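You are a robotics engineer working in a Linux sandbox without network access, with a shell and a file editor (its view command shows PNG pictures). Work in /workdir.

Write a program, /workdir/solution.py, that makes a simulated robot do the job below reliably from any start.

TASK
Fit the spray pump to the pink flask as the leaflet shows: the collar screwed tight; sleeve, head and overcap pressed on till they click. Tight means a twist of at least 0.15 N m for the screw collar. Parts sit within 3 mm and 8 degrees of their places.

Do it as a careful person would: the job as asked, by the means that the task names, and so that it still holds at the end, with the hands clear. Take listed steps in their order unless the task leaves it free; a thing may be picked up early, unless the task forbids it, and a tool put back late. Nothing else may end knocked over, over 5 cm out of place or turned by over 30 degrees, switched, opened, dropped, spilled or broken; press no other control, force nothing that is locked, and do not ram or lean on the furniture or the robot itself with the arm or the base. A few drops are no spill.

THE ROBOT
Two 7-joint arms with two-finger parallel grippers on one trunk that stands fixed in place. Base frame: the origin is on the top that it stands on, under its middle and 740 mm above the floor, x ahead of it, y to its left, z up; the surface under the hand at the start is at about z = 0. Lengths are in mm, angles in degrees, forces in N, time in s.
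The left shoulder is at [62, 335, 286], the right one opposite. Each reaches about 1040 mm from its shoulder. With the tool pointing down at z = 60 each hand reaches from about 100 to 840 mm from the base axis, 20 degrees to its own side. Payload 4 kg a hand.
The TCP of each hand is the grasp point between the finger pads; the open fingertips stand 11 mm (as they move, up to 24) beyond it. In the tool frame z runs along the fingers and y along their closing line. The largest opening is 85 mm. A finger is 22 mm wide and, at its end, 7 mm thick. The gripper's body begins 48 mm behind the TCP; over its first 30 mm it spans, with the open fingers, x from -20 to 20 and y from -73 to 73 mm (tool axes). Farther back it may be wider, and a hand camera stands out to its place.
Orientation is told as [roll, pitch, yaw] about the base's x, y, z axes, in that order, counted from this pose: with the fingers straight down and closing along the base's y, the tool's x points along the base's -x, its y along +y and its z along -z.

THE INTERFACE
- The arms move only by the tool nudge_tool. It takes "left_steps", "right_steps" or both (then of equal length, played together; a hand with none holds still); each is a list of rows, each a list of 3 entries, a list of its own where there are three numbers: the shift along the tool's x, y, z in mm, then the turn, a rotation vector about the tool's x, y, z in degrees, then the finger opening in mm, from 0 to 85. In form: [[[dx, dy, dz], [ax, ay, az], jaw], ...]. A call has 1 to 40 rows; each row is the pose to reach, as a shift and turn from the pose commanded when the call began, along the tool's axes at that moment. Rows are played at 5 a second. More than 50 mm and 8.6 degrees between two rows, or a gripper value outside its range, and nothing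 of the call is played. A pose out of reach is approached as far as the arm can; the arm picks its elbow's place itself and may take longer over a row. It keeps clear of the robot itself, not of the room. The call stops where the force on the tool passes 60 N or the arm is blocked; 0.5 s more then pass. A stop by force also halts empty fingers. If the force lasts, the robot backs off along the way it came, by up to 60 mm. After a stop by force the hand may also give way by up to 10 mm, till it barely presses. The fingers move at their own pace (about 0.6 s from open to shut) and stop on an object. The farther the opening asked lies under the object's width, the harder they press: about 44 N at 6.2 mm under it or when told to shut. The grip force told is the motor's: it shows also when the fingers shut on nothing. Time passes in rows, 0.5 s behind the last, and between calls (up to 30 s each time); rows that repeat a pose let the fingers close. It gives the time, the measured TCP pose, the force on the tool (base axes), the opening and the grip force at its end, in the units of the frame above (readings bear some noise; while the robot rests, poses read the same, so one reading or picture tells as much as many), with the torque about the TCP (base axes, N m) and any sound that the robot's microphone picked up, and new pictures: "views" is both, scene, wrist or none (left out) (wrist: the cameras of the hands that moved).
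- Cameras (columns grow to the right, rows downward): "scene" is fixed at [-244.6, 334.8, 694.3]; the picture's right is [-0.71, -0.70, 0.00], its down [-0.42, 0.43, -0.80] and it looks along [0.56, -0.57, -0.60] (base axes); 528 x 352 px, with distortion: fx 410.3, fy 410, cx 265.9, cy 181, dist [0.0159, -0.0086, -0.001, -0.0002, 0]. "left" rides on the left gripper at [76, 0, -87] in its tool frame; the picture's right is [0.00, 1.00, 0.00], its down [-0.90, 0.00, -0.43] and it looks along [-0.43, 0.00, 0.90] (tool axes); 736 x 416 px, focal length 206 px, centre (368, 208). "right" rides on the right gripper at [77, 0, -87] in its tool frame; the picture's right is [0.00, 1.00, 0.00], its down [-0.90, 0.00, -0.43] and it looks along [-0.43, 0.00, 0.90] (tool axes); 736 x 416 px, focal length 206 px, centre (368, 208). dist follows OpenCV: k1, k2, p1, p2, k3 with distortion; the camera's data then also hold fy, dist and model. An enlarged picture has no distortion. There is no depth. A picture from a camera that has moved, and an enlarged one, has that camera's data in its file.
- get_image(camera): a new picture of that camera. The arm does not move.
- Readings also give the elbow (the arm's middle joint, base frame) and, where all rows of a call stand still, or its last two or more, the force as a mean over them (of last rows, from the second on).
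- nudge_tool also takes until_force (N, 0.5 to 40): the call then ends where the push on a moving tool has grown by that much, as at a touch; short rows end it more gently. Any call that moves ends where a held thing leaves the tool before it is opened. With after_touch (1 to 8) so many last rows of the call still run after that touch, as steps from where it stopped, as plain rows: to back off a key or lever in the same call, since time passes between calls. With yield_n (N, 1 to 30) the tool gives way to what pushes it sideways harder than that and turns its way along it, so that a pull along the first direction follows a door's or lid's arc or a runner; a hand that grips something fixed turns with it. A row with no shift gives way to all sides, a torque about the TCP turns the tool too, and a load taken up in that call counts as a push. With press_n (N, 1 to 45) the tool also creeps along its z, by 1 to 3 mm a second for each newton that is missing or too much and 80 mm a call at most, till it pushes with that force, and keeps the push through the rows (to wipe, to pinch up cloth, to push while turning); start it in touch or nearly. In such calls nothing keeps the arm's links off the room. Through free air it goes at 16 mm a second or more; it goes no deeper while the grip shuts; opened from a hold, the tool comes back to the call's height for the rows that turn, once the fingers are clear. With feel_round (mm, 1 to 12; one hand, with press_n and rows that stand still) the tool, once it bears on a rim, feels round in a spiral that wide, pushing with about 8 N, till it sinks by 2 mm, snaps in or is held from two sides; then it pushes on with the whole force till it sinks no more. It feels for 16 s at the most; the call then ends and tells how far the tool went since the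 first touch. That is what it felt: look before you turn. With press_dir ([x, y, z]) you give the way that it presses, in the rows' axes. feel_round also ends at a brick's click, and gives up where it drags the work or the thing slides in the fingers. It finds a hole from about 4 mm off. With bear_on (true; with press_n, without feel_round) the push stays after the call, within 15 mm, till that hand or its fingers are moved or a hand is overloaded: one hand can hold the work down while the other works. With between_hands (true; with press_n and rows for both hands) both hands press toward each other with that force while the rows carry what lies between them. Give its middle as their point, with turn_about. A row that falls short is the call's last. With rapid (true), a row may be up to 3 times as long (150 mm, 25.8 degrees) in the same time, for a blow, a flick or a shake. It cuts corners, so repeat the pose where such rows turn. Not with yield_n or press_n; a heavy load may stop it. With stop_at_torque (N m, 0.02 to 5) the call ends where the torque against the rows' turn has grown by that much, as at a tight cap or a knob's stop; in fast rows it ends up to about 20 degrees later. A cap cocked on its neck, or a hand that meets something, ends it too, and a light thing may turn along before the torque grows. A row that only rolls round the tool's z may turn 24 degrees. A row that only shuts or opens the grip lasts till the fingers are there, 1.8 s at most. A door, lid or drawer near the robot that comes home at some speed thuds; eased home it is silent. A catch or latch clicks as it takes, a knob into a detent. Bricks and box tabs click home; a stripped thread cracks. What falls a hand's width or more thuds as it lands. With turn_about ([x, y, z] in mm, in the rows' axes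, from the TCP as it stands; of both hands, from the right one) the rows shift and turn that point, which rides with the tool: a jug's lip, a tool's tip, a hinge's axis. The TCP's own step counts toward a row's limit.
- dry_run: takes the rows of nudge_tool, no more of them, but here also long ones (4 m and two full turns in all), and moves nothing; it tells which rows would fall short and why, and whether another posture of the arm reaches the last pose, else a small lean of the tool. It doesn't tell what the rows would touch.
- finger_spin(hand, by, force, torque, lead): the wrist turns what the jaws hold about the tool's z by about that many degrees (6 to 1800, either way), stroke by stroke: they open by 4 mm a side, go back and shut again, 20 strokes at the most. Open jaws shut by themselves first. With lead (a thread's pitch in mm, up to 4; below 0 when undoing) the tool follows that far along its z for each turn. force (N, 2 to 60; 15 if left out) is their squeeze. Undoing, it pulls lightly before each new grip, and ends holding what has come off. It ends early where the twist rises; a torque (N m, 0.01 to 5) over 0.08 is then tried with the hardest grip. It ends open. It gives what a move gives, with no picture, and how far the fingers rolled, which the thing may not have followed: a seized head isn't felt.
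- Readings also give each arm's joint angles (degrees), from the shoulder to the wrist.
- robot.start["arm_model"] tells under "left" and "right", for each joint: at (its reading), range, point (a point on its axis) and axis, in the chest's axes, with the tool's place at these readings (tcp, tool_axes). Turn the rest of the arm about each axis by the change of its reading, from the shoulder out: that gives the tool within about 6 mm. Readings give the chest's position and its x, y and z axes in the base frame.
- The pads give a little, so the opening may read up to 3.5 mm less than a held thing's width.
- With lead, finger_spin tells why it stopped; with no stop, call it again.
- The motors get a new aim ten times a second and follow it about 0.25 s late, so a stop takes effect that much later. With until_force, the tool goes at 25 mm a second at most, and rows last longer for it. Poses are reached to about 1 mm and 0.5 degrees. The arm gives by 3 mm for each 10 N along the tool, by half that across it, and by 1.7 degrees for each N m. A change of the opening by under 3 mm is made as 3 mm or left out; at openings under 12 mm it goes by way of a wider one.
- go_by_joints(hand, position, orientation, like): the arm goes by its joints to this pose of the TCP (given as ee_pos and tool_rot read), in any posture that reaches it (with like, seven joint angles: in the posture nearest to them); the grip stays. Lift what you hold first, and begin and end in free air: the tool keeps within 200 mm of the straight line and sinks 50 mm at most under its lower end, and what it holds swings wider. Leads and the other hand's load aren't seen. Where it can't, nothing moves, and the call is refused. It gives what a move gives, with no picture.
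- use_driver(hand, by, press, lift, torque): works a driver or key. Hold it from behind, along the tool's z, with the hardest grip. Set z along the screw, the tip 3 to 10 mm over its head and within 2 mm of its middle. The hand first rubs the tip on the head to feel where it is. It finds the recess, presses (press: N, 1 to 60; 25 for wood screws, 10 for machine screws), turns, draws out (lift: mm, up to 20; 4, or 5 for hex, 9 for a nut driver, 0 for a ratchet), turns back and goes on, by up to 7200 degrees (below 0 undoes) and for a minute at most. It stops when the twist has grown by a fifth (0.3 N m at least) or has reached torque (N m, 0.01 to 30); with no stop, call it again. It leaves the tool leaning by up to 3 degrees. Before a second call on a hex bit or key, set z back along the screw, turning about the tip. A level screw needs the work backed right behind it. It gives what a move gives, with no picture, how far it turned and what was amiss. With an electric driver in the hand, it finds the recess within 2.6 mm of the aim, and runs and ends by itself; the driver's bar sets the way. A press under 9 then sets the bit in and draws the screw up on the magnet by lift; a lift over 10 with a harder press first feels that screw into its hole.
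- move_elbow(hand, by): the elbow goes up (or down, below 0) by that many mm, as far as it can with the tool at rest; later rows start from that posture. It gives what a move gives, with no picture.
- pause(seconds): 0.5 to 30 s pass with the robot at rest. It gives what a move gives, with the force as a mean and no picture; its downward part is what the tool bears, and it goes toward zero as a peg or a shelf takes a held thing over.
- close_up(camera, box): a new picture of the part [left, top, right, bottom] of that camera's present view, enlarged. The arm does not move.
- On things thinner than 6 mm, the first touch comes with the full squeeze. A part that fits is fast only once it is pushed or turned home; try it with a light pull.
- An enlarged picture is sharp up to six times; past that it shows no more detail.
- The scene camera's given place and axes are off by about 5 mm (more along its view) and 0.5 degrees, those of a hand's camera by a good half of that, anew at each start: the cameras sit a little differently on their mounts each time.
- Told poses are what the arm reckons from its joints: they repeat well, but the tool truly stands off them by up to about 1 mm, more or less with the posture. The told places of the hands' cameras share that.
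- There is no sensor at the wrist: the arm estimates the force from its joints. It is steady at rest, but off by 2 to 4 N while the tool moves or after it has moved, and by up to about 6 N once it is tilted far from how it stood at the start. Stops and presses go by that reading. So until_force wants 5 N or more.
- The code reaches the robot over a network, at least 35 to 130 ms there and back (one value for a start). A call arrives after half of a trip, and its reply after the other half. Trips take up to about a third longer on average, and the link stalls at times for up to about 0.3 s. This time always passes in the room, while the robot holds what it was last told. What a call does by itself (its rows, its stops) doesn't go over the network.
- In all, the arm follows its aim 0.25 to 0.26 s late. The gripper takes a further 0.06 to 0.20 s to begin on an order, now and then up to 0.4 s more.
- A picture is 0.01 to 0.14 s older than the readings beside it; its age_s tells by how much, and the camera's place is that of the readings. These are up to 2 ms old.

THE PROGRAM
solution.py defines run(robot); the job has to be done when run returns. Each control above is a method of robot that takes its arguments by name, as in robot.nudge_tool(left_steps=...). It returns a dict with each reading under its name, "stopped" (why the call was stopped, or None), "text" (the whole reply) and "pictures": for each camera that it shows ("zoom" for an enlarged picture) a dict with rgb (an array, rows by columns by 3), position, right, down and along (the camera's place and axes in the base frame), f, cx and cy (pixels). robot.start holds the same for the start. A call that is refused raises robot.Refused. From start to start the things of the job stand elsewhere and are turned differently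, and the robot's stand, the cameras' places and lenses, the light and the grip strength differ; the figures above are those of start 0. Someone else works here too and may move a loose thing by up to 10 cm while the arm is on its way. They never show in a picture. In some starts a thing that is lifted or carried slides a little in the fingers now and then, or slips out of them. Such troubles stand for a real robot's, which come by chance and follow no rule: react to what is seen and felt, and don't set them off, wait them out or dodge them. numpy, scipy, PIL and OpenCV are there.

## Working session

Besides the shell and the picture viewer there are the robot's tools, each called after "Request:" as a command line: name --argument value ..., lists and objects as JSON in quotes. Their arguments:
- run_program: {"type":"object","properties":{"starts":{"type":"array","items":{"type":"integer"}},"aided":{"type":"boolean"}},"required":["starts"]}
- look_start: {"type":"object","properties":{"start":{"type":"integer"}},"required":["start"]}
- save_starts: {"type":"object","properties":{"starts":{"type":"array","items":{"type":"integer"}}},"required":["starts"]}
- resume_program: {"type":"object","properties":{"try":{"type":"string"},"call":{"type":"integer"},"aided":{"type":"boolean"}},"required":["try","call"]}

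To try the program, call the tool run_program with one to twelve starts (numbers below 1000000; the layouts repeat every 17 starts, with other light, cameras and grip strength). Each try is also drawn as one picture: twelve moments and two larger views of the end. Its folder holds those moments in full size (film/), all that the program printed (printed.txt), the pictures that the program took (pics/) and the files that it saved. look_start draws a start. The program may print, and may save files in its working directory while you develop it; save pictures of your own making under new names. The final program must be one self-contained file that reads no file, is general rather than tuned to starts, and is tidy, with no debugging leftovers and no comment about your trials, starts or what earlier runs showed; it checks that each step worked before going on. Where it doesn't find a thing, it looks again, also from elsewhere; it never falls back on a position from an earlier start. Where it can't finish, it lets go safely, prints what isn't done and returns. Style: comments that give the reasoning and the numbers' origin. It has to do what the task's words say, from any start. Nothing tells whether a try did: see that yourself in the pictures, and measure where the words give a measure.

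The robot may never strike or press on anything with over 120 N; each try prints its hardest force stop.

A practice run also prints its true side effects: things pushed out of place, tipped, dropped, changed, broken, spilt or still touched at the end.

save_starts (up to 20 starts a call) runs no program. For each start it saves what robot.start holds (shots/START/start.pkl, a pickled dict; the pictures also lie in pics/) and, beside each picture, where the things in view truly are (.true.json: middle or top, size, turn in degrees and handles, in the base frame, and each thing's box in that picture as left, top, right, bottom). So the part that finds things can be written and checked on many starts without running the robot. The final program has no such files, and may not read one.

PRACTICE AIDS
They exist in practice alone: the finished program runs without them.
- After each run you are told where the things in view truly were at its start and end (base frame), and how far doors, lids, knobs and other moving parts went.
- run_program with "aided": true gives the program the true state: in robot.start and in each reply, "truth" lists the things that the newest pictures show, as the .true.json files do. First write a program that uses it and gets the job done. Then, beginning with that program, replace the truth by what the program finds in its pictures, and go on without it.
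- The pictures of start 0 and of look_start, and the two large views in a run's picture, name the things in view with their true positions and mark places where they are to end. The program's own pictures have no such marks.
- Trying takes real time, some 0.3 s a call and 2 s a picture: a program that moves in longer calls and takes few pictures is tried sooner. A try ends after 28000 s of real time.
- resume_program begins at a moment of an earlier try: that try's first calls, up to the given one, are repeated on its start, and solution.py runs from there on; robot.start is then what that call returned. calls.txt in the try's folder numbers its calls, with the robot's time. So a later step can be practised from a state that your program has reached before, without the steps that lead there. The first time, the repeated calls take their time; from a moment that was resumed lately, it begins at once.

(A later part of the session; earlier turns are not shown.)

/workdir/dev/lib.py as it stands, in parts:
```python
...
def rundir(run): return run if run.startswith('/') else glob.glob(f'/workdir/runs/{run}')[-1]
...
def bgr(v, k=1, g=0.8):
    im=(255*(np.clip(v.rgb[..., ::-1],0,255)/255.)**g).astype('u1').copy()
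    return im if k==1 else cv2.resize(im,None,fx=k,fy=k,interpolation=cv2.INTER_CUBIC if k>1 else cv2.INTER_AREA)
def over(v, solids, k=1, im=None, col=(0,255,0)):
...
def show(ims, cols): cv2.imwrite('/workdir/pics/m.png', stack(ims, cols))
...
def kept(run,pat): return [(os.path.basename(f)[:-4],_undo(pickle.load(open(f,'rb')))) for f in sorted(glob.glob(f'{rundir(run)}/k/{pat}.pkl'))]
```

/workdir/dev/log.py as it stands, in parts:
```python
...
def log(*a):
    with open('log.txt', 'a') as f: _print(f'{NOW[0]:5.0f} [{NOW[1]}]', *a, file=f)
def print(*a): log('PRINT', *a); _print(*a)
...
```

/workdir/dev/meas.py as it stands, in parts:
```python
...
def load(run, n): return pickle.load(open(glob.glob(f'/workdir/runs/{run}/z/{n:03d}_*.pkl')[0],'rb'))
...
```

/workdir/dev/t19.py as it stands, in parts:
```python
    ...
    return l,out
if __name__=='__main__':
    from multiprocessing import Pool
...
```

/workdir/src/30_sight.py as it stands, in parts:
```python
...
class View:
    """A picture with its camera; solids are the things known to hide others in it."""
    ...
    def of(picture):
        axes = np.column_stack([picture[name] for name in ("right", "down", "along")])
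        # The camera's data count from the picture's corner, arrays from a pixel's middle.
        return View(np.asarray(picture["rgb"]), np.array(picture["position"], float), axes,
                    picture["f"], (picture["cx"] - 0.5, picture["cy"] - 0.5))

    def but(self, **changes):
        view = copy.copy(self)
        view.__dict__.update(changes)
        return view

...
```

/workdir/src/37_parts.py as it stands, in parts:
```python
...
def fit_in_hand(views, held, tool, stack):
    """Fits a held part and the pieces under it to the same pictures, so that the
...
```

```bash
cd /workdir && cat src/70_job.py; cat dev/log.py dev/L dev/lib.py dev/sub.py
```

```text
# ---------------------------------------------------------------------------
# The job
# ---------------------------------------------------------------------------

# What each part has to be centred on.
MATES = {SEAL: NECK, BODY: SEAL, SPRING: BODY, PISTON: BODY, COLLAR: PISTON,
         SLEEVE: COLLAR, HEAD: PISTON, OVERCAP: SLEEVE}
# The opening at which the fingertips bear on a part's top, and pass what stands out of it.
PRESSING = {SEAL: 12, BODY: 8, PISTON: 0, SLEEVE: 18.5, HEAD: 0, OVERCAP: 10}
CLICKING = (SLEEVE, HEAD, OVERCAP)
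# These rub from the first millimetre on; so hard (N) they are pushed while still held.
RUBBING = {SEAL: 22, PISTON: 22, HEAD: 32}
# By how many degrees these may go in aslant, as their play allows. For a hand that
# has picked one up lying, and so has to stand level, that lifts the wrist over the holders.
SLANTS = {SPRING: 8, PISTON: 4, HEAD: 4}
# Well over the 0.15 N m that count as tight; the thread's pitch in mm.
TORQUE, PITCH = 0.25, 2.5


class Fitter(Handler):
    def stack(self, last=None):
        """The pieces on the neck that may show from outside."""
        keys = sorted((key for key in self.fitted() if key is not SPRING), key=lambda key: key is last)
        return [self.things[key][0] for key in keys]

    def upright(self, part, height):
        return Piece(part.shape, self.rim + height * UP)

    def goals(self, part):
        upright = self.upright(part, part.let_go)
        slanted = [(Piece(part.shape, upright.foot, heading(bearing, 90 - SLANTS[part])), spin)
                   for bearing in range(0, 360, 10) for spin in (0, 180) if part in SLANTS]
        return [(upright, spin) for spin in range(0, 360, 10)] + slanted

    def align(self, arm, part, axis):
        """Both cameras look at the held part over its mate. Gives the pose in which
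        it is let go, with its axis along the given one."""
        piece, stack, observer = arm.held.moved(*arm.pose), self.stack(MATES[part]), self.other(arm)
        if part is SPRING:
            piece.shape = WIRE
        own, mate = piece.rings(8), stack[-1].rings(8)
        points = np.concatenate([own, mate[mate[:, 2] > stack[-1].most[2] - 10]])
        views = self.looks(observer, 2, points, 8, elevations=(30, 45, 60), without=self.fitted())
        self.rest(observer)
        views.insert(0, self.view(arm, points, 8, self.fitted()))
        # The flask has a millimetre of play in its stand, which is in the offset.
        piece, share, offset = fit_in_hand(views, piece, arm.pose.axes, stack)
        if share < (0.22 if part is SPRING else 0.3):
            raise Trouble(f"the {part.name} does not sit in the fingers as it should")
        arm.held = piece.seen_from(*arm.pose)
        axes = swing(piece.axis, axis) @ arm.pose.axes
        # If it goes in aslant, it is centred halfway along its first 7 mm.
        return Pose(self.rim + offset + (part.let_go + 3.5) * UP - axes @ arm.held.at(3.5), axes)

    def slip(self, arm):
        """By how much the held part has shifted in the hand's own picture."""
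        piece = arm.held.moved(*arm.pose)
        view = self.view(arm, piece.rings(8), 8)
        shifts = grid(6, 6, 0, step=0.15) @ view.axes.T
        total = scores([view], piece, shifts, piece.shape.detail) - 0.5 * np.linalg.norm(shifts, axis=1)
        return np.linalg.norm(shifts[np.argmax(total)])

    def insert(self, arm, part, pose):
        """Lowers the held part to the pose, or as far as the fingers allow; False if it doesn't go in."""
        hands, depth = Hands(arm.opening, self.opening), part.entry - part.let_go
        centred = pose.shifted(self.upright(part, part.let_go).foot - arm.held.moved(*pose).foot)
        # The flat seal stays upright as soon as it is in at all; the others need some depth for that.
        for short in np.arange(0, depth - (0.4 if part is SEAL else 2.4), 0.25):
            if hands.room(centred.shifted(short * UP), self.solids()) > 0.5:
                break
        else:
            raise Trouble(f"the {part.name} sits too deep in the fingers")
        above, end = pose.shifted((depth + 1.5) * UP), pose.shifted(short * UP)
        arm.settle(above.raised_to(arm.pose.origin[2]))
        if not arm.feel(above, 8):
            return False
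        arm.settle(above)
        self.check_hold(arm, part)
        if self.slip(arm) > 1:
            return False
        for each in self.arms:
            each.clicked = False
        if part in RUBBING:
            # From here on it sticks: to lift it for another try would lift the flask.
            arm.push(end, lambda force: force > RUBBING[part] or self.clicked())
            return True
        arm.feel(end, 12)
        self.check_hold(arm, part)
        return arm.pose.origin[2] - pose.origin[2] < max(min(depth - 2, short + 2.5), depth / 2)

    def put_on(self, arm, part):
        rise = max(piece.most[2] for piece in self.stack()) + 12 - RIM - part.let_go
        axis = None
        for _ in range(5):
            if axis is None:
                axis = self.carry(arm, self.goals(part), rise).axes @ arm.held.axis
            self.check_hold(arm, part)
            pose = self.align(arm, part, axis)
            hover = pose.shifted(rise * UP)
            distance, turned = arm.pose.gap_to(hover)
            if distance > 25 or turned > 12:
                # It has shifted so far in the fingers that another posture may suit better.
                axis = None
            elif distance < 4 and turned < 3 and self.insert(arm, part, pose):
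                self.things[part] = [arm.held.moved(*arm.pose)]
                self.let_go(arm)
                return
            else:
                arm.follow(line(arm.pose, hover, 4))
        raise Trouble(f"the {part.name} does not go on")

    def free_arm(self):
        """The arm that is out already, or else the nearer one."""
        return next((arm for arm in self.arms if arm.pose.gap_to(arm.home)[0] > 10), None) or self.nearer(self.rim)

    def inspect(self, part):
        """The part as it stands on the neck, or None if it doesn't."""
        points = self.upright(part, part.seat + 3).rings(8)
        views = self.looks(self.free_arm(), 2, points[points[:, 2] > RIM - 15], 12, elevations=(40, 55, 30),
                           without=[part] + self.fitted())
        views = [view.behind(self.stack()) for view in views]
        # How much of it shows depends on its height, so the fit starts from several.
        pieces = [settled(views, self.upright(part, height), (2, 2))
                  for height in np.arange(part.seat, min(part.entry, part.seat + 20), 3)]
        if max(support(views, piece)[0] for piece in pieces) < 0.5:
            perched = self.upright(part, part.entry - 2)
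            pieces += [settled(views, nudged(perched, np.append(0 * UP, tip * heading(bearing)[:2])), (6, 6))
                       for tip in (11, 22) for bearing in range(0, 360, 45)]
        piece = max(pieces, key=lambda piece: support(views, piece)[1])
        # A part that sticks askew is pressed straight; a loose one is taken off again.
        if (support(views, piece)[0] < 0.35 or colour_share(part, views, piece) < 0.25
                or piece.tilt > (30 if part in RUBBING else 10)):
            return None
        self.things[part] = [piece]
        return piece

    def reach_down(self, part, piece, opening, height, aside=0, twist=0):
        """Brings a hand straight down till its fingertips are at a height of a piece on
        the neck, with room for its wrist to twist by so much. Gives the arm."""
        held, options = Piece(part.shape, [0, aside, fingertip(opening) + height], -UP), []
        goals = [(Piece(part.shape, piece.centre - part.shape.middle * UP), spin) for spin in range(0, 360, 20)]
        rise = part.shape.high - height + 30
        for arm in self.arms:
            for cost, pose in self.placings(arm, held, opening, goals, [part] + self.fitted(), rise):
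                halfway = arm.posture(Pose(pose.origin, turn(UP, twist / 2) @ pose.axes))
                options.append((cost + abs(halfway[2]) / 40 + (arm is not self.free_arm()), arm, pose))
        for _, arm, pose in sorted(options, key=lambda option: option[0])[:12]:
            self.rest(self.other(arm))
            if self.travel(arm, pose.shifted(rise * UP), then=[pose]):
                break
        else:
            raise Trouble(f"no hand gets over the {part.name}")
        # Open fingers leave the camera a view of it.
        arm.set_jaw(max(opening, 2 * part.shape.radius + 10))
        pose = pose.shifted((self.sharpen(arm, part, piece).centre - piece.centre) * [1, 1, 0])
        arm.set_jaw(opening)
        self.opening = opening
        above = pose.shifted((max(part.shape.high - height, 0) + 3) * UP)
        arm.follow(line(arm.pose, above, 10))
        arm.settle(above)
        if not arm.feel(pose, 8):
            raise Trouble(f"the fingers met something over the {part.name}")
        arm.settle(pose)
        return arm

    def press(self, part, piece):
        """Pushes a part home with the fingertips, and no harder than that takes."""
        # The piston's thin stem goes under one finger, not into the crack between both.
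        over = piece.most[2] - piece.centre[2] + part.shape.middle + 3
        arm = self.reach_down(part, piece, PRESSING[part], over, aside=3.5 * (part is PISTON))
        home = RIM + part.seat + part.shape.high + fingertip(PRESSING[part])

        def enough(force):
            return force > 10 and (self.clicked() if part in CLICKING else arm.pose.origin[2] < home + 0.5)

        # The head first works the pump through its stroke of 4 mm.
        if arm.push(arm.pose.shifted((home - 5 - arm.pose.origin[2]) * UP), enough) > FIRM - 3:
            # What has borne the most that a push fit may take needs no click to tell.
            arm.clicked = True
        arm.back_off(STAND_BACK)

    def clicked(self):
        return any(arm.clicked for arm in self.arms)

    def screw(self, piece):
        """Screws the collar down; True once it is tight."""
        width = 2 * COLLAR.shape.radius
        arm = self.reach_down(COLLAR, piece, width + 10, 6)
        self.grip(arm, COLLAR, width)
        # One turn more than its height asks for lets it find the thread's start.
        degrees = 360 * (max(piece.foot[2] - RIM - COLLAR.seat, 0) / PITCH + 1)
        reply = arm.read(self.robot.finger_spin(hand=arm.side, by=degrees, force=20, torque=TORQUE, lead=PITCH))
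        arm.jaw = arm.opening
        self.let_go(arm)
        return "torque asked for" in reply["text"]

    def label_side(self):
        """The bearing of the flask's label: the broad side that shows less pink."""
        pink = {}
        for sign in (1, -1):
            points = self.on_table(grid(12, 0, 12, step=4) + [0, 19 * sign, 67])
            side = self.places[FLASK][2] + 90 * sign
            view = self.look(self.free_arm(), points, 20, elevations=(45, 30), side=side)
            pink[side] = sampled(view, coloured(view, "pink"), points)[0].mean() if view else 0.5
        return min(pink, key=pink.get)

    def nozzle(self, piece, front):
        """The nozzle's bearing, from a look that has it near the head's middle."""
        sides = [front + by for by in (0, 120, -120, 180, 60, -60)]
        while sides:
            side = sides.pop(0)
            view = self.look(self.free_arm(), piece.rings(8), 8, 160, (30, 45), without=[HEAD], side=side)
            dark, bearing = nozzle_in(view, piece) if view else (0, 0)
            if dark > 0.25:
                if abs(wrap(bearing - azimuth(view.eye - piece.foot))) < 45 or abs(wrap(bearing - side)) < 20:
                    return bearing
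                sides.insert(0, bearing)
        raise Trouble("the head's nozzle does not show")

    def aim(self, piece):
        """Turns the head on its stem till the nozzle faces the label's side, as on the
        leaflet. Gives the head as it then stands."""
        front, width = self.label_side(), 2 * HEAD.shape.radius
        for _ in range(4):
            twist = wrap(front - self.nozzle(piece, front))
            if abs(twist) < 3.5:
                return piece
            arm = self.reach_down(HEAD, piece, width + 10, 4, twist=twist)
            self.grip(arm, HEAD, width)
            arm.follow([Pose(arm.pose.origin, turn(UP, by) @ arm.pose.axes)
                        for by in np.linspace(0, twist, int(abs(twist) / 6) + 2)])
            self.let_go(arm)
            piece = self.inspect(HEAD)
            if piece is None:
                return None
        raise Trouble("the head does not turn")

    def spring_is_in(self):
        """Seen from straight above, the pump body's black floor fills its bore,
        unless the spring's ring takes up half of that."""
        body = self.things[BODY][0]
        view = self.look(self.free_arm(), body.at(body.shape.high) + grid(4, 4, 0, step=4), 10, 170, (90,),
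                         without=self.fitted())
        if view is None:
            # The hand has felt it go in, and there is no better evidence to be had.
            return True
        top = search([view], body, grid(3, 3, 0, step=0.15))[0].at(body.shape.high)
        bore = grid(2.8, 2.8, 0, step=0.2)
        inside, flange = (sampled(view, view.rgb.mean(2), top + points)[0]
                          for points in (bore[np.linalg.norm(bore, axis=1) < 2.8], grid(6, 6, 0, step=6)))
        return (inside < 0.3 * np.median(flange)).mean() < 0.78

    def is_home(self, part, piece):
        """With a margin for the measurement's error, inside the 3 mm and 8 degrees allowed."""
        return (piece is not None and (part not in CLICKING or self.clicked()) and piece.tilt < 6.5
                and abs(piece.centre[2] - self.upright(part, part.seat).centre[2]) < 1.8)

    def fasten(self, part):
        """Brings a part home that has been put on. True if it is, None if it isn't on at all."""
        if part is SPRING:
            return self.spring_is_in() or None
        piece = self.inspect(part)
        if piece is None:
            return None
        if part is COLLAR:
            return self.screw(piece) and self.is_home(part, self.inspect(part))
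        # The seal is pressed in any case, since half a millimetre doesn't show on it.
        if part is SEAL or not self.is_home(part, piece):
            self.press(part, piece)
            piece = self.inspect(part)
        if part is HEAD and self.is_home(part, piece):
            piece = self.aim(piece)
        return self.is_home(part, piece)

    def install(self, part):
        on, self.failed = False, []
        for _ in range(8):
            try:
                if not on:
                    self.put_on(self.fetch(part, self.goals(part)), part)
                    on = True
                home = self.fasten(part)
                if home:
                    self.things[part] = [self.upright(part, part.seat)]
                    self.loose.remove(part)
                    return
                if home is None:
                    on, self.spots[part] = False, [self.upright(part, part.entry).centre]
            except (Trouble, self.robot.Refused) as trouble:
                print(f"Trying again, as {trouble}.")
                self.withdraw(part)
        raise Trouble(f"the {part.name} does not go home")


def run(robot):
    fitter = Fitter(robot)
    try:
        fitter.explore()
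        for part in PARTS:
            fitter.install(part)
    except (Trouble, Missing, robot.Refused) as trouble:
        print(f"Stopped, as {trouble}. Not fitted: {', '.join(part.name for part in fitter.loose)}.")
    fitter.withdraw((fitter.loose or PARTS)[0])


# ---- DEV ONLY -------------------------------------------------------------
import os, pickle, time, json, traceback
np.set_printoptions(precision=2, suppress=True, legacy='1.21')
TRUTH = {}; NOW = [0.0, 0]
TN = dict(zip(PARTS, ['neck seal','pump body','pump spring','pump piston','screw collar','collar sleeve','spray head','spray overcap']))
_print = print
def log(*a):
    with open('log.txt', 'a') as f: _print(f'{NOW[0]:5.0f} [{NOW[1]}]', *a, file=f)
def print(*a): log('PRINT', *a); _print(*a)
class Spy:
    STD = ('time', 'left_', 'right_', 'chest', 'head pan', 'left joints', 'right joints')
    def __init__(s, robot):
        s.r, s.start, s.Refused = robot, robot.start, robot.Refused
        s.note(robot.start)
    def note(s, r):
        for t in r.get('truth') or []: TRUTH[t['name']] = t
        if 'time' in r: NOW[0] = float(r['time'])
    def __getattr__(s, name):
        def call(**kw):
            NOW[1] += 1
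            try: r = getattr(s.r, name)(**kw)
            except s.Refused as e: log('   ! REFUSED', name, str(e)[:200]); raise
            s.note(r)
            x = ' | '.join(l for l in r['text'].split('\n') if l and not l.startswith(s.STD) and not l.startswith('stops so far'))
            if name not in ('close_up', 'get_image') and x and (name != 'dry_run' or 'short' in x): log('   !', name, x[:230])
            return r
        return call
def brief(x):
    if isinstance(x, (Part, Fixture)): return x.name
    if isinstance(x, Arm): return x.side
    if isinstance(x, Piece): return f'<{x.foot} ax{x.axis}>'
    if isinstance(x, Pose): return f'({x.origin} t{x.tilt:.1f} y{azimuth(x.axes[:,0]):.0f})'
    if isinstance(x, Grasp): return f'G({x.arm.side} held{brief(x.hold.held)} spin{x.spin} open{x.opening:.0f})'
    if isinstance(x, Answer): return f'A({x.score:.0f} {x.support:.2f} {brief(x.piece)})'
    if isinstance(x, View): return 'V'
    if isinstance(x, (float, np.floating)): return f'{x:.2f}'
    if isinstance(x, np.ndarray): return str(x) if x.size <= 6 else '..'
    if isinstance(x, (list, tuple)): return '[' + ' '.join(brief(y) for y in x) + ']' if len(x) <= 3 else f'[{len(x)}]'
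    if isinstance(x, dict): return '{}'
    return str(x)
def truth(a):
    for x in a:
        if isinstance(x, Piece): x = next((p for p in PARTS if p.shape is x.shape), None)
        if isinstance(x, Part) and TN[x] in TRUTH: t = TRUTH[TN[x]]; return f"  T{t['centre']} tilt{t['tilt']} z{t['foot_top_z']}" + (f" yaw{t.get('yaw')}" if x is HEAD else '')
    return ''
def _strip(x):
    if isinstance(x, View): return x.but(cache={})
    if isinstance(x, list): return [_strip(y) for y in x]
    return x.name if isinstance(x, Part) else x
class _P(pickle.Pickler):
    def reducer_override(s, o):
        if isinstance(o, (View, Box, Piece, Shape)): return dict, ({'_cls': type(o).__name__, **o.__dict__},)
        return NotImplemented
def keep(tag, a):
    os.makedirs('k', exist_ok=True); _P(open(f'k/{NOW[1]:04d}_{tag}.pkl', 'wb')).dump([_strip(x) for x in a])
def traced(f, name, method, save=False, extra=None, args=True):
    def g(*a, **k):
        b = a[1:] if method else a
        if save: keep(name + ''.join('_' + x.name.split()[-1] for x in b[:1] if isinstance(x, Part)), b)
        t0 = time.process_time()
        try: r = f(*a, **k)
        except Exception as e: log(name, *map(brief, b), 'RAISED', repr(e)[:150] + truth(b)); raise
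        try: log(name, *(map(brief, b) if args else ()), '->', brief(r), extra(*a) if extra else '', truth(b), f'cpu{time.process_time()-t0:.0f}' if time.process_time() - t0 > 3 else '')
        except Exception as e: log(name, 'LOGFAIL', repr(e))
        return r
    return g
def _forces(s, *a): return ' '.join(f'F{x.force}' for x in s.arms if x.pose.gap_to(x.home)[0] > 10)
for n, e in dict(unfold=None, calibrate=lambda s, a: f'{a.camera_error} rim{s.rim}', survey=lambda s, *a: ' '.join(f'{k.name}{v}' for k, v in s.places.items()) + '\n        ' + ' '.join(f'{k.name}{v[0].round() if v else None}' for k, v in s.spots.items()),
                 examine=None, sharpen=None, take=lambda s, p, g: f'w{g.arm.opening} {brief(g.arm.pose)}', carry=None, set_down=None, withdraw=None, rehome=None, align=lambda s, a, *r: f'now{brief(a.pose)} held{brief(a.held)}', slip=None,
                 insert=lambda s, a, *r: f'at{a.pose.origin} F{a.force}', inspect=None, reach_down=None, press=None, screw=None, label_side=None, nozzle=None, install=None).items():
    setattr(Fitter, n, traced(getattr(Fitter, n), n, True, extra=e))
for n, sv in dict(recognise=False, fit_in_hand=True, nozzle_in=True).items(): globals()[n] = traced(globals()[n], n, False, sv, args=False)
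_cs = colour_share
def colour_share(part, views, piece):
    r = _cs(part, views, piece); keep('seen_' + part.name.split()[-1], [part, views, piece]); log(f'   colour {r:.2f} support {support([for_fitting(part, v, piece.centre) for v in views], piece)[0]:.2f}'); return r
_pick = Fitter.pick
def pick(s, part, piece, goals, lying, free):
    r = _pick(s, part, piece, goals, lying, free)
    if r is None: log('pick NONE', part.name, lying, free)
    return r
Fitter.pick = pick
_look = Fitter.look
def look(s, arm, points, *a, **k):
    r = _look(s, arm, points, *a, **k)
    if r is None: log('look NONE', arm.side, points.mean(0))
    return r
Fitter.look = look
_play = Arm.play
def play(s, poses, rest=2, **o):
    r = _play(s, poses, rest, **o)
    if (rest == 1 and not o) or (o and np.linalg.norm(s.force) > 6): log(f'      {s.pose.origin} F{s.force}')
    return r
Arm.play = play
_install = Fitter.install
def install(s, part):
    _install(s, part)
    if part is BODY and TRUTH: log('EMPTY', s.spring_is_in())
Fitter.install = install
_sampled = sampled
_sii = Fitter.spring_is_in
def spring_is_in(s):
    global sampled
    got = []
    def sampled(*a): got.append(_sampled(*a)); return got[-1]
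    r = _sii(s); sampled = _sampled
    if got: log('   bore', np.percentile(got[-2][0], [10, 30, 50, 70, 90]), np.median(got[-1][0]), (got[-2][0] < .3 * np.median(got[-1][0])).mean())
    return r
Fitter.spring_is_in = spring_is_in
_run = run
def run(robot):
    try: _run(Spy(robot))
    except Exception as e: log('CRASH', traceback.format_exc()); _print('CRASH', repr(e)[:100])
    log('END cpu', time.process_time())
#!/bin/bash
# L run from to  -> log lines between sim times, without dry_run/recognise noise
awk -v a=${2:-0} -v b=${3:-99999} '$1+0>=a && $1+0<=b && $2 ~ /^\[/' /workdir/runs/$1/log.txt | grep -v -E "${4:-dry_run|recognise|colour|sharpen|fit_in_hand|rehome}" | sed -E 's/ +/ /g; s/\[ /[/g; s/([0-9])\. /\1 /g; s/\.0([],])/\1/g' | cut -c1-${W:-190}
import glob, pickle, sys, json, os, time
for f in sorted(glob.glob('/workdir/src/*.py')): exec(compile(open(f).read(), f, 'exec'))
np.set_printoptions(precision=2, suppress=True)
def rundir(run): return run if run.startswith('/') else glob.glob(f'/workdir/runs/{run}')[-1]
def views(run, tag='*'):
    out=[]
    for f in sorted(glob.glob(f'{rundir(run)}/z/*_{tag}.pkl')):
        z=pickle.load(open(f,'rb')); v=View(z['rgb'],z['eye'],z['axes'],z['focal'],z['centre']); v.z=z; t=table_tint(v.rgb); v.table=t if t is not None else np.array([-.35,-.03,4.84]); v.n=int(os.path.basename(f)[:3]); out.append(v)
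    return out
def tr(run): return json.load(open(f'{rundir(run)}/truth.json'))
def bgr(v, k=1, g=0.8):
    im=(255*(np.clip(v.rgb[..., ::-1],0,255)/255.)**g).astype('u1').copy()
    return im if k==1 else cv2.resize(im,None,fx=k,fy=k,interpolation=cv2.INTER_CUBIC if k>1 else cv2.INTER_AREA)
def over(v, solids, k=1, im=None, col=(0,255,0)):
    im=bgr(v,k) if im is None else im
    P=lambda p: tuple(int(x) for x in np.rint(((v.project(p)+.5)*k-.5)*8).clip(-1e5,1e5))
    for s in solids:
        if isinstance(s,Box):
            c=s.corners()
            for i in range(8):
                for b in (1,2,4):
                    if not i&b and min((c[[i,i|b]]-v.eye)@v.axes[:,2])>10: cv2.line(im,P(c[i]),P(c[i|b]),col,1,cv2.LINE_AA,3)
        else:
            t=Trace(v,s,max(0.8,4/v.scale(s.centre)/k))
            for p in t.points: cv2.circle(im,P(p),5,col,-1,cv2.LINE_AA,3)
    return im
def crop(v, im, p, size, k=1):
    c=(v.project(p)+.5)*k; size=(size,size) if np.isscalar(size) else size
    return cv2.getRectSubPix(im,size,(float(c[0]),float(c[1])))
def label(im,t): cv2.putText(im,str(t),(2,12),0,.42,(0,255,255),1,cv2.LINE_AA); return im
def stack(ims, cols):
    H=max(i.shape[0] for i in ims); W=max(i.shape[1] for i in ims)
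    ims=[cv2.copyMakeBorder(i,0,H-i.shape[0],0,W-i.shape[1],0) for i in ims]
    while len(ims)%cols: ims.append(ims[0]*0)
    return np.vstack([np.hstack(ims[i:i+cols]) for i in range(0,len(ims),cols)])
def show(ims, cols): cv2.imwrite('/workdir/pics/m.png', stack(ims, cols))
FIX={'leaflet':LEAFLET,'square spray flask':FLASK,'pump holder':PUMP_HOLDER,'closure holder':CLOSURE_HOLDER}
def world(T):
    out=[]
    for n,m in FIX.items():
        if n in T: out+=m.stood(*T[n]['centre'][:2],T[n]['yaw'])
    return out
RUNS=sorted((os.path.basename(d) for d in glob.glob('/workdir/runs/01[56]_start*')), key=lambda r:int(r.split('start')[1]))
NAMES=dict(zip(['neck seal','pump body','pump spring','pump piston','screw collar','collar sleeve','spray head','spray overcap'],PARTS))
def _undo(x):
    if isinstance(x,dict) and '_cls' in x:
        o=object.__new__(globals()[x['_cls']]); o.__dict__.update({k:_undo(v) for k,v in x.items() if k!='_cls'}); return o
    if isinstance(x,list): return [_undo(y) for y in x]
    if isinstance(x,str): return {p.name:p for p in PARTS}.get(x,x)
    return x
def kept(run,pat): return [(os.path.basename(f)[:-4],_undo(pickle.load(open(f,'rb')))) for f in sorted(glob.glob(f'{rundir(run)}/k/{pat}.pkl'))]
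def sub(f,a,b):
    f='/workdir/'+f; s=open(f).read(); assert s.count(a)==1,(f,a,s.count(a)); open(f,'w').write(s.replace(a,b))
def cut(f,a,b,new):
    """replace from the start of a up to (not including) b; b None = end"""
    f='/workdir/'+f; s=open(f).read(); i=s.index(a); j=len(s) if b is None else s.index(b,i); open(f,'w').write(s[:i]+new+s[j:])
```

```bash
cd /workdir && grep -n "slip" runs/027_*/log.txt runs/019_*/log.txt | sed -E 's/ +/ /g' | awk '{print $1,$2,$3,$4,$5,$6,$7}' | grep -v PRINT | awk '$NF+0>0.5' | head -40; grep -h PRINT runs/027_*/log.txt | cut -c1-170 | sed -E 's/ +/ /g' | sort -k4 | awk '{$1="";$2="";print}' | sort | uniq -c
```

```text
runs/027_start10/log.txt:109: 633 [434] slip left -> 1.88
runs/027_start10/log.txt:113: 655 [452] slip left -> 1.42
runs/027_start10/log.txt:202: 1098 [719] slip right -> 0.90
runs/027_start11/log.txt:81: 581 [373] slip right -> 0.62
runs/027_start12/log.txt:66: 440 [300] slip left -> 0.90
runs/027_start12/log.txt:78: 502 [346] slip left -> 2.56
runs/027_start12/log.txt:83: 528 [364] slip left -> 0.81
runs/027_start13/log.txt:77: 453 [312] slip right -> 2.25
runs/027_start13/log.txt:81: 474 [330] slip right -> 2.48
runs/027_start13/log.txt:85: 493 [346] slip right -> 2.55
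runs/027_start13/log.txt:91: 525 [374] slip right -> 4.81
runs/027_start13/log.txt:108: 614 [431] slip right -> 2.76
runs/027_start13/log.txt:113: 637 [449] slip right -> 2.04
runs/027_start13/log.txt:117: 658 [467] slip right -> 2.62
runs/027_start13/log.txt:121: 679 [485] slip right -> 4.99
runs/027_start13/log.txt:125: 700 [503] slip right -> 2.76
runs/027_start13/log.txt:141: 785 [558] slip right -> 2.98
runs/027_start13/log.txt:145: 808 [577] slip right -> 4.36
runs/027_start13/log.txt:149: 828 [595] slip right -> 5.26
runs/027_start13/log.txt:154: 844 [608] slip right -> 2.98
runs/027_start13/log.txt:172: 941 [673] slip right -> 1.62
runs/027_start13/log.txt:176: 962 [691] slip right -> 5.35
runs/027_start13/log.txt:180: 981 [708] slip right -> 2.98
runs/027_start13/log.txt:184: 1002 [726] slip right -> 2.09
runs/027_start13/log.txt:189: 1022 [742] slip right -> 2.51
runs/027_start13/log.txt:206: 1105 [795] slip right -> 2.66
runs/027_start13/log.txt:210: 1126 [813] slip right -> 1.96
runs/027_start13/log.txt:214: 1147 [831] slip right -> 1.97
runs/027_start13/log.txt:218: 1168 [849] slip right -> 2.29
runs/027_start13/log.txt:306: 1619 [1109] slip right -> 0.60
runs/027_start16/log.txt:77: 443 [309] slip left -> 2.21
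runs/027_start16/log.txt:81: 463 [324] slip left -> 3.79
runs/027_start16/log.txt:85: 479 [337] slip left -> 3.37
runs/027_start16/log.txt:91: 510 [362] slip left -> 1.09
runs/027_start16/log.txt:111: 616 [430] slip left -> 0.60
runs/027_start4/log.txt:74: 437 [306] slip right -> 2.62
runs/027_start6/log.txt:53: 311 [216] slip right -> 0.67
runs/027_start6/log.txt:196: 1086 [667] slip left -> 0.60
runs/027_start7/log.txt:89: 543 [374] slip right -> 1.65
runs/027_start7/log.txt:93: 565 [390] slip right -> 3.19
      5   PRINT Stopped, as the head does not go home. Not fitted: head, overcap.
      1   PRINT Trying again, as it found no way there; nothing moved.
      1   PRINT Trying again, as the fingers did not close on the seal.
      1   PRINT Trying again, as the head has been moved.
      1   PRINT Trying again, as the head has slipped out of the fingers.
      1   PRINT Trying again, as the left hand did not get where it should (stopped in row 10 (left hand): the held thing left the tool; the commanded pose is now the m
      2   PRINT Trying again, as the left hand did not get where it should (stopped in row 9 (left hand): the held thing left the tool; the commanded pose is now the me
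      1   PRINT Trying again, as the overcap has been moved.
      5   PRINT Trying again, as the piston does not go on.
      1   PRINT Trying again, as the right hand did not get where it should (stopped in row 9 (right hand): the held thing left the tool; the commanded pose is now the
      1   PRINT Trying again, as the seal has been moved.
      1   PRINT Trying again, as there is no place to look from.
      1   PRINT Trying again, as there is no way to carry the part.
      1   PRINT Trying again, as there is no way to take the spring.
```

```bash
cd /workdir && grep -n "piston" runs/027_start13/log.txt | head -3; W=230 dev/L 027_start13 520 900 'dry_run|recognise|colour|rehome|^ *[0-9]+ \[[0-9]+\] +\[' | head -60
```

```text
8:        sleeve[352.  63.  12.] seal[374. 271.   6.] piston[227. 191.  23.] overcap[ 313. -337.   19.] collar[ 192. -176.   12.] head[360. 135.   7.] pump body[227. 333.  92.] spring[189.  97.   4.]  cpu8
71:  399 [275] examine piston [226.72 190.97  23.  ] -> <[229.25 189.52  16.  ] ax[-0. -0.  1.]>    T[230.0, 189.0, 30.0] tilt0 z[16.0, 44.0] 
72:  412 [281] sharpen right piston <[229.25 189.52  16.  ] ax[-0. -0.  1.]> -> <[230.61 189.28  16.  ] ax[-0. -0.  1.]>    T[230.0, 189.0, 30.0] tilt0 z[16.0, 44.0] 
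 525 [374] slip right -> 4.81 
 525 [374] insert right piston ([298.24 49.88 142.84] t4.4 y60) -> False at[298.1 49.3 152 ] F[-0.1 0.4 0.1] T[300, 50, 128] tilt4 z[114, 142] 
 526 [375] PRINT Trying again, as the piston does not go on.
 532 [378] carry right [72] 45 RAISED Trouble('there is no way to carry the part')
 532 [378] set_down right piston [72] RAISED Trouble('there is no way to carry the part') T[458, -351, 375] tilt0 z[361, 389]
 537 [380] carry right [36] 45 -> ([327.8 200.96 38.19] t4.4 y70) 
 546 [386] ! nudge_tool stopped in row 3 (right hand): the force on the tool changed by as much as was asked; the commanded pose now lies on the row's line, as far along as the tool got
 549 [388] set_down right piston [36] -> None T[330, 203, 14] tilt0 z[0, 28] 
 554 [390] withdraw piston -> None T[330, 203, 14] tilt0 z[0, 28] 
 562 [396] examine piston [329.17 201.71 12.5 ] -> <[328.91 203.52 0 ] ax[-0 -0 1.]> T[330, 203, 14] tilt0 z[0, 28] 
 574 [401] sharpen right piston <[328.91 203.52 0 ] ax[-0 -0 1.]> -> <[329.48 203.14 -0 ] ax[-0 -0 1.]> T[330, 203, 14] tilt0 z[0, 28] 
 593 [413] take piston G(right held<[0 0 38.17] ax[0 0 -1.]> spin336 open17) -> None w4.1 ([328.9 203.2 75.2] t0.1 y66) T[329, 203, 52] tilt0 z[38, 66] 
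 596 [415] carry right [108] 19.60 -> ([300.27 50.07 142.5 ] t0.1 y60) 
 606 [424] fit_in_hand -> [<[299.02 49.3 124.1 ] ax[-0 0.01 1 ]> 0.59 [-0.01 0.3 -0.2 ]] T[300, 50, 139] tilt0 z[125, 153] 
 606 [424] align right piston [-0 0 1.] -> ([300.93 51.1 142.4 ] t0.5 y60) now([300 50.1 162.3] t0.1 y60) held<[-1.18 -0.38 38.2 ] ax[0 -0.01 -1 ]> T[300, 50, 139] tilt0 z[125, 153] 
 614 [431] slip right -> 2.76 
 614 [431] insert right piston ([300.93 51.1 142.4 ] t0.5 y60) -> False at[300.9 50.4 151 ] F[-0.1 0.9 -0.9] T[301, 50, 128] tilt1 z[114, 142] 
 628 [442] fit_in_hand -> [<[299.81 50.41 123.66] ax[-0.01 0 1 ]> 0.60 [0.13 0.4 -0.42]] T[301, 51, 139] tilt1 z[125, 153] 
 628 [442] align right piston [-0 0 1.] -> ([301.22 51.16 142.42] t0.8 y60) now([300.8 51.1 162.1] t0.4 y60) held<[-1.3 -0.3 38.44] ax[0.01 -0.01 -1 ]> T[301, 51, 139] tilt1 z[125, 153] 
 637 [449] slip right -> 2.04 
 637 [449] insert right piston ([301.22 51.16 142.42] t0.8 y60) -> False at[301.6 51 151.8] F[-1 0.2 -1.1] T[301, 51, 128] tilt1 z[114, 142] 
 648 [459] fit_in_hand -> [<[299.1 50.78 124.03] ax[0 0.01 1 ]> 0.59 [-0.61 -0.21 0.31]] T[301, 52, 138] tilt1 z[124, 152] 
 648 [459] align right piston [-0 0 1.] -> ([300.95 50.59 142.09] t1.1 y60) now([300.8 51.7 161.4] t0.7 y60) held<[-1.66 -0.55 37.38] ax[0.01 -0.02 -1 ]> T[301, 52, 138] tilt1 z[124, 152] 
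 658 [467] slip right -> 2.62 
 658 [467] insert right piston ([300.95 50.59 142.09] t1.1 y60) -> False at[301 50.8 151.3] F[-0.7 -0.5 -0.4] T[301, 51, 128] tilt1 z[114, 142] 
 669 [477] fit_in_hand -> [<[299.65 50.01 123.24] ax[-0.01 -0 1 ]> 0.63 [-0.05 0.32 -0.13]] T[300, 50, 138] tilt1 z[124, 152] 
 669 [477] align right piston [-0 0 1.] -> ([301.27 50.86 142.23] t1.2 y60) now([300.9 50.3 161.2] t1.0 y60) held<[-1.21 -0.34 37.96] ax[0.01 -0.02 -1 ]> T[300, 50, 138] tilt1 z[124, 152] 
 679 [485] slip right -> 4.99 
 679 [485] insert right piston ([301.27 50.86 142.23] t1.2 y60) -> False at[301.2 51.6 151.2] F[-0.1 1.5 -0.6] T[301, 51, 128] tilt1 z[114, 142] 
 690 [495] fit_in_hand -> [<[300.07 50.83 124.3 ] ax[-0 -0.01 1 ]> 0.63 [-0.05 0.3 -0.19]] T[301, 51, 139] tilt1 z[125, 153] 
 690 [495] align right piston [-0 0 1.] -> ([301.16 50.92 142.3 ] t1.3 y60) now([301.4 51 162.4] t1.4 y60) held<[-1.02 -0.13 38.11] ax[0 -0.02 -1 ]> T[301, 51, 139] tilt1 z[125, 153] 
 700 [503] slip right -> 2.76 
 700 [503] insert right piston ([301.16 50.92 142.3 ] t1.3 y60) -> False at[301.3 51.6 151.5] F[-1.8 0.4 -1.1] T[301, 52, 128] tilt1 z[114, 142] 
 702 [504] PRINT Trying again, as the piston does not go on.
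 708 [507] carry right [72] 45 RAISED Trouble('there is no way to carry the part')
 708 [507] set_down right piston [72] RAISED Trouble('there is no way to carry the part') T[459, -351, 375] tilt0 z[361, 389]
 712 [509] carry right [36] 45 -> ([180.93 51.11 38.09] t1.3 y70) 
 724 [517] set_down right piston [36] -> None T[180, 51, 14] tilt0 z[0, 28] 
 728 [519] withdraw piston -> None T[180, 51, 14] tilt0 z[0, 28] 
 737 [525] examine piston [179.43 50.73 11.79] -> <[178.78 52.12 0 ] ax[0 -0 1.]> T[180, 51, 14] tilt0 z[0, 28] 
 748 [530] sharpen right piston <[178.78 52.12 0 ] ax[0 -0 1.]> -> <[179.96 51.19 -0 ] ax[-0 -0 1.]> T[180, 51, 14] tilt0 z[0, 28] 
 767 [542] take piston G(right held<[0 0 38.17] ax[0 0 -1.]> spin342 open17) -> None w4.1 ([180.2 52 75.3] t0.3 y72) T[180, 52, 52] tilt0 z[38, 66] 
 770 [544] carry right [108] 19.60 -> ([300.29 50.58 142.6 ] t0.3 y60) 
 779 [553] fit_in_hand -> [<[299.26 48.65 123.94] ax[-0.01 0.01 1 ]> 0.58 [-0.18 0.47 -0.31]] T[300, 49, 139] tilt0 z[125, 153] 
 779 [553] align right piston [-0 -0 1.] -> ([300.93 51.29 142.55] t0.4 y60) now([300.3 49.6 162.4] t0.4 y60) held<[-1.35 -0.68 38.46] ax[0.01 -0 -1 ]> T[300, 49, 139] tilt0 z[125, 153] 
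 785 [558] slip right -> 2.98 
 785 [558] insert right piston ([300.93 51.29 142.55] t0.4 y60) -> False at[300.9 51.2 151.8] F[-0.4 0.9 -0.1] T[301, 51, 128] tilt0 z[114, 142] 
 796 [568] fit_in_hand -> [<[299.28 49.47 124.74] ax[-0.01 0 1 ]> 0.53 [-0.49 -0.35 0.32]] T[301, 51, 139] tilt1 z[125, 153] 
 796 [568] align right piston [-0 -0 1.] -> ([301.28 51.41 141.98] t0.4 y60) now([300.9 51.1 162 ] t0.4 y60) held<[-2.48 -0.7 37.25] ax[0.01 -0 -1 ]> T[301, 51, 139] tilt1 z[125, 153] 
 808 [577] slip right -> 4.36 
 808 [577] insert right piston ([301.28 51.41 141.98] t0.4 y60) -> False at[301.9 51.1 151.7] F[-0.7 0.1 -0.3] T[302, 51, 128] tilt1 z[114, 142] 
 818 [587] fit_in_hand -> [<[299.57 50.18 123.84] ax[-0 0 1.]> 0.56 [-0.64 -0.28 0.43]] T[301, 51, 138] tilt0 z[124, 152] 
 818 [587] align right piston [-0 -0 1.] -> ([301.12 51.18 142.58] t0.5 y60) now([301.3 51.5 161.6] t0.3 y60) held<[-2.15 -0.69 37.75] ax[0 -0.01 -1 ]> T[301, 51, 138] tilt0 z[124, 152] 
 828 [595] slip right -> 5.26 
 828 [595] insert right piston ([301.12 51.18 142.58] t0.5 y60) -> False at[301.1 51.5 151.5] F[0.1 -0.6 -0.7] T[301, 51, 128] tilt1 z[114, 142] 
 841 [606] fit_in_hand -> [<[300.01 50.76 124.54] ax[-0 0 1.]> 0.63 [-0.13 0.45 -0.11]] T[301, 51, 139] tilt1 z[125, 153] 
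 841 [606] align right piston [-0 -0 1.] -> ([301.06 50.91 142.25] t0.9 y60) now([301.2 51 162.5] t0.7 y60) held<[-1.07 -0.51 37.96] ax[0.01 -0.01 -1 ]> T[301, 51, 139] tilt1 z[125, 153] 
 844 [608] slip right -> 2.98 
 844 [608] insert right piston ([301.06 50.91 142.25] t0.9 y60) -> False at[301.1 51 151.5] F[-0.7 0.9 -0.4] T[301, 51, 128] tilt1 z[114, 142] 
 855 [618] fit_in_hand -> [<[299.32 49.73 123.86] ax[0.03 0.06 1 ]> 0.62 [-0.43 -0.34 0.41]] T[301, 51, 138] tilt1 z[124, 152] 
```

```bash
cd /workdir && sed -n '420,435p' runs/027_start13/calls.txt | cut -c1-160; ls runs/027_start13/pics | grep zoom.png | awk -F_ '$1>415 && $1<470' | tr '\n' ' '; ls runs/027_start13/k | grep fit_in | tr '\n' ' '
```

```text
420 602.1 s nudge_tool
421 602.2 s close_up
422 602.3 s dry_run
423 605.5 s nudge_tool
424 605.6 s close_up
425 607.5 s nudge_tool
426 608.6 s nudge_tool
427 611.0 s nudge_tool
428 612.2 s nudge_tool
429 613.3 s nudge_tool
430 614.5 s nudge_tool
431 614.5 s close_up
432 616.2 s nudge_tool
433 616.4 s dry_run
434 619.4 s nudge_tool
435 619.5 s close_up
416_zoom.png 436_zoom.png 440_zoom.png 445_zoom.png 463_zoom.png 466_zoom.png 469_zoom.png 0113_fit_in_hand.pkl 0191_fit_in_hand.pkl 0253_fit_in_hand.pkl 0304_fit_in_hand.pkl 0322_fit_in_hand.pkl 0340_fit_in_hand.pkl 0356_fit_in_hand.pkl 0366_fit_in_hand.pkl 0424_fit_in_hand.pkl 0442_fit_in_hand.pkl 0459_fit_in_hand.pkl 0477_fit_in_hand.pkl 0495_fit_in_hand.pkl 0553_fit_in_hand.pkl 0568_fit_in_hand.pkl 0587_fit_in_hand.pkl 0606_fit_in_hand.pkl 0618_fit_in_hand.pkl 0668_fit_in_hand.pkl 0683_fit_in_hand.pkl 0701_fit_in_hand.pkl 0718_fit_in_hand.pkl 0737_fit_in_hand.pkl 0787_fit_in_hand.pkl 0805_fit_in_hand.pkl 0823_fit_in_hand.pkl 0841_fit_in_hand.pkl 0859_fit_in_hand.pkl 0913_fit_in_hand.pkl 0984_fit_in_hand.pkl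 1104_fit_in_hand.pkl 1169_fit_in_hand.pkl 
```

```bash
cd /workdir && ls runs/027_start13/pics | grep zoom.png | wc -l; grep -c close_up runs/027_start13/calls.txt; cat > dev/t40.py <<'EOF'
from lib import *
def pic(run, call):
    """the picture of a close_up call"""
    d=rundir(run); calls=[int(l.split()[0]) for l in open(d+'/calls.txt') if 'close_up' in l]
    fs=sorted(glob.glob(d+'/pics/*_zoom.png'), key=lambda f:int(os.path.basename(f).split('_')[0]))
    f=fs[calls.index(call)]; j=json.load(open(f[:-3]+'json')); j['rgb']=cv2.imread(f)[...,::-1].copy(); return View.of(j)
if __name__=='__main__':
    ims=[]
    for call,k in ((431,424),(449,442)):
        v=pic('027_start13',call); (_,a),=kept('027_start13',f'{k:04d}_fit*')
        views,held,tool,stack_=a
        piece,share,off=fit_in_hand(views,held,tool,stack_)
        ims+=[over(views[0],[piece]), bgr(v)]
    show(ims,2)
EOF
cd dev && python3 t40.py
```

```text
226
226
```

View /workdir/pics/m.png

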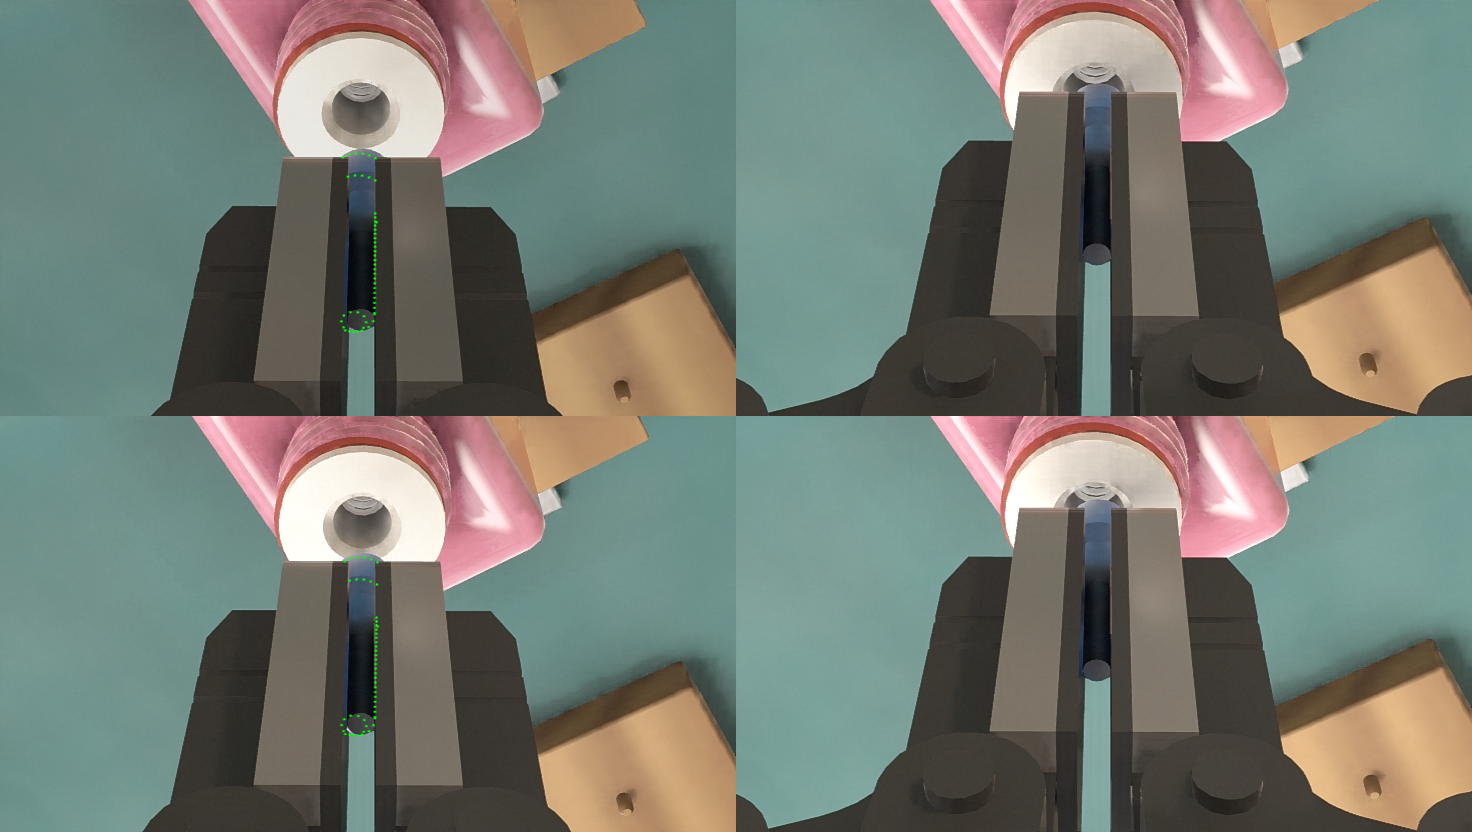

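```bash
cd /workdir && for r in 027_start10 027_start12 027_start4 027_start7 027_start16; do echo == $r; grep -E "align|slip" runs/$r/log.txt | sed -E 's/ +/ /g' | sed -E 's/align (left|right) ([a-z ]+) \[.*held</\2 held</; s/ T\[.*//' | awk '{l[NR]=$0} END{for(i=1;i<=NR;i++) if (l[i] ~ /slip (left|right)/){n=split(l[i],a," "); if(a[n]+0>1){print l[i-1]; print l[i]; print l[i+1]}}}' | uniq; done
```

```text
== 027_start10
 623 [426] piston held<[-0.27 1.15 38.12] ax[ 0. -0. -1.]>
 633 [434] slip left -> 1.88 
 645 [444] piston held<[-0.73 1.17 38.36] ax[ 0. 0.01 -1. ]>
 655 [452] slip left -> 1.42 
 668 [462] piston held<[-0.97 1.15 38.37] ax[-0. 0.01 -1. ]>
== 027_start12
 492 [338] piston held<[ 5.16 -0.88 38.97] ax[-0.27 -0. -0.96]>
 502 [346] slip left -> 2.56 
 518 [356] piston held<[ 5.47 -0.91 38.84] ax[-0.27 -0.01 -0.96]>
== 027_start4
 427 [298] piston held<[-0.14 0.49 38.33] ax[-0. 0. -1.]>
 437 [306] slip right -> 2.62 
 448 [316] piston held<[-0.36 0.29 38.18] ax[ 0.13 0. -0.99]>
== 027_start7
 533 [366] piston held<[-6.59 -0.16 38.33] ax[ 0.26 0. -0.96]>
 543 [374] slip right -> 1.65 
 556 [384] piston held<[-6.93 0.53 38.85] ax[ 0.26 0.01 -0.97]>
 565 [390] slip right -> 3.19 
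 579 [400] piston held<[-5.25 -0.69 39.24] ax[ 0.26 0.01 -0.97]>
 590 [408] slip right -> 2.16 
 603 [418] piston held<[-6.08 -0.66 38.54] ax[ 0.26 0. -0.96]>
 615 [427] slip right -> 2.77 
 629 [437] piston held<[-4.94 -0.01 38.16] ax[ 0.25 0. -0.97]>
== 027_start16
 438 [306] piston held<[-0.14 0.98 39.11] ax[-0.01 0. -1. ]>
 443 [309] slip left -> 2.21 
 457 [319] piston held<[-1.37 1.49 39.01] ax[-0.01 0.01 -1. ]>
 463 [324] slip left -> 3.79 
 474 [334] piston held<[-1.36 1.25 39.32] ax[-0.02 0.01 -1. ]>
 479 [337] slip left -> 3.37 
 490 [347] piston held<[-1.99 0.8 39.31] ax[ 0.05 0.01 -1. ]>
 504 [357] piston held<[-1.12 0.78 39.21] ax[ 0.04 0.02 -1. ]>
 510 [362] slip left -> 1.09 
 595 [413] piston held<[-0.47 0.71 38.17] ax[-0.01 0.01 -1. ]>
```

```bash
cd /workdir && cat > dev/t41.py <<'EOF'
from t40 import *
import re
from multiprocessing import Pool
def cases(run):
    out=[]; last=None
    for l in open(rundir(run)+'/log.txt'):
        m=re.match(r' *\d+ \[(\d+)\] (align \w+ ([a-z ]+) |slip \w+ -> (\S+))',l)
        if not m: continue
        if m.group(3): last=(int(m.group(1)),m.group(3).strip())
        else: out.append((run,)+last+(int(m.group(1)),float(m.group(4))))
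    return out
def work(c):
    run,k,name,call,old=c
    (_,a),=kept(run,f'{k:04d}_fit*'); views,held,tool,st=a
    piece,share,off=fit_in_hand(views,held,tool,st)
    v=pic(run,call); w=views[0].but(rgb=v.rgb,focal=v.focal,centre=v.centre,cache={})
    return c,views[0].but(cache={}),w,piece
if __name__=='__main__':
    cs=[c for d in sorted(glob.glob('/workdir/runs/027_*')) for c in cases(os.path.basename(d))]
    print(len(cs))
    with Pool(4) as p: res=p.map(work,cs)
    pickle.dump(res,open('/tmp/slips.pkl','wb'))
EOF
nproc; cd dev && time python3 t41.py
```

```text
2
110multiprocessing.pool.RemoteTraceback: 
"""
Traceback (most recent call last):
  File "/workdir/dev/t41.py", line 16, in work
    v=pic(run,call); w=views[0].but(rgb=v.rgb,focal=v.focal,centre=v.centre,cache={})
  File "/workdir/dev/t40.py", line 6, in pic
    f=fs[calls.index(call)]; j=json.load(open(f[:-3]+'json')); j['rgb']=cv2.imread(f)[...,::-1].copy(); return View.of(j)
         ~~~~~~~~~~~^^^^^^
ValueError: 466 is not in list
"""

The above exception was the direct cause of the following exception:

Traceback (most recent call last):
  File "/workdir/dev/t41.py", line 21, in <module>
    with Pool(4) as p: res=p.map(work,cs)
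                           ~~~~~^^^^^^^^^
ValueError: 466 is not in list

real	1m7.851s
user	2m11.985s
sys	0m1.076s
```

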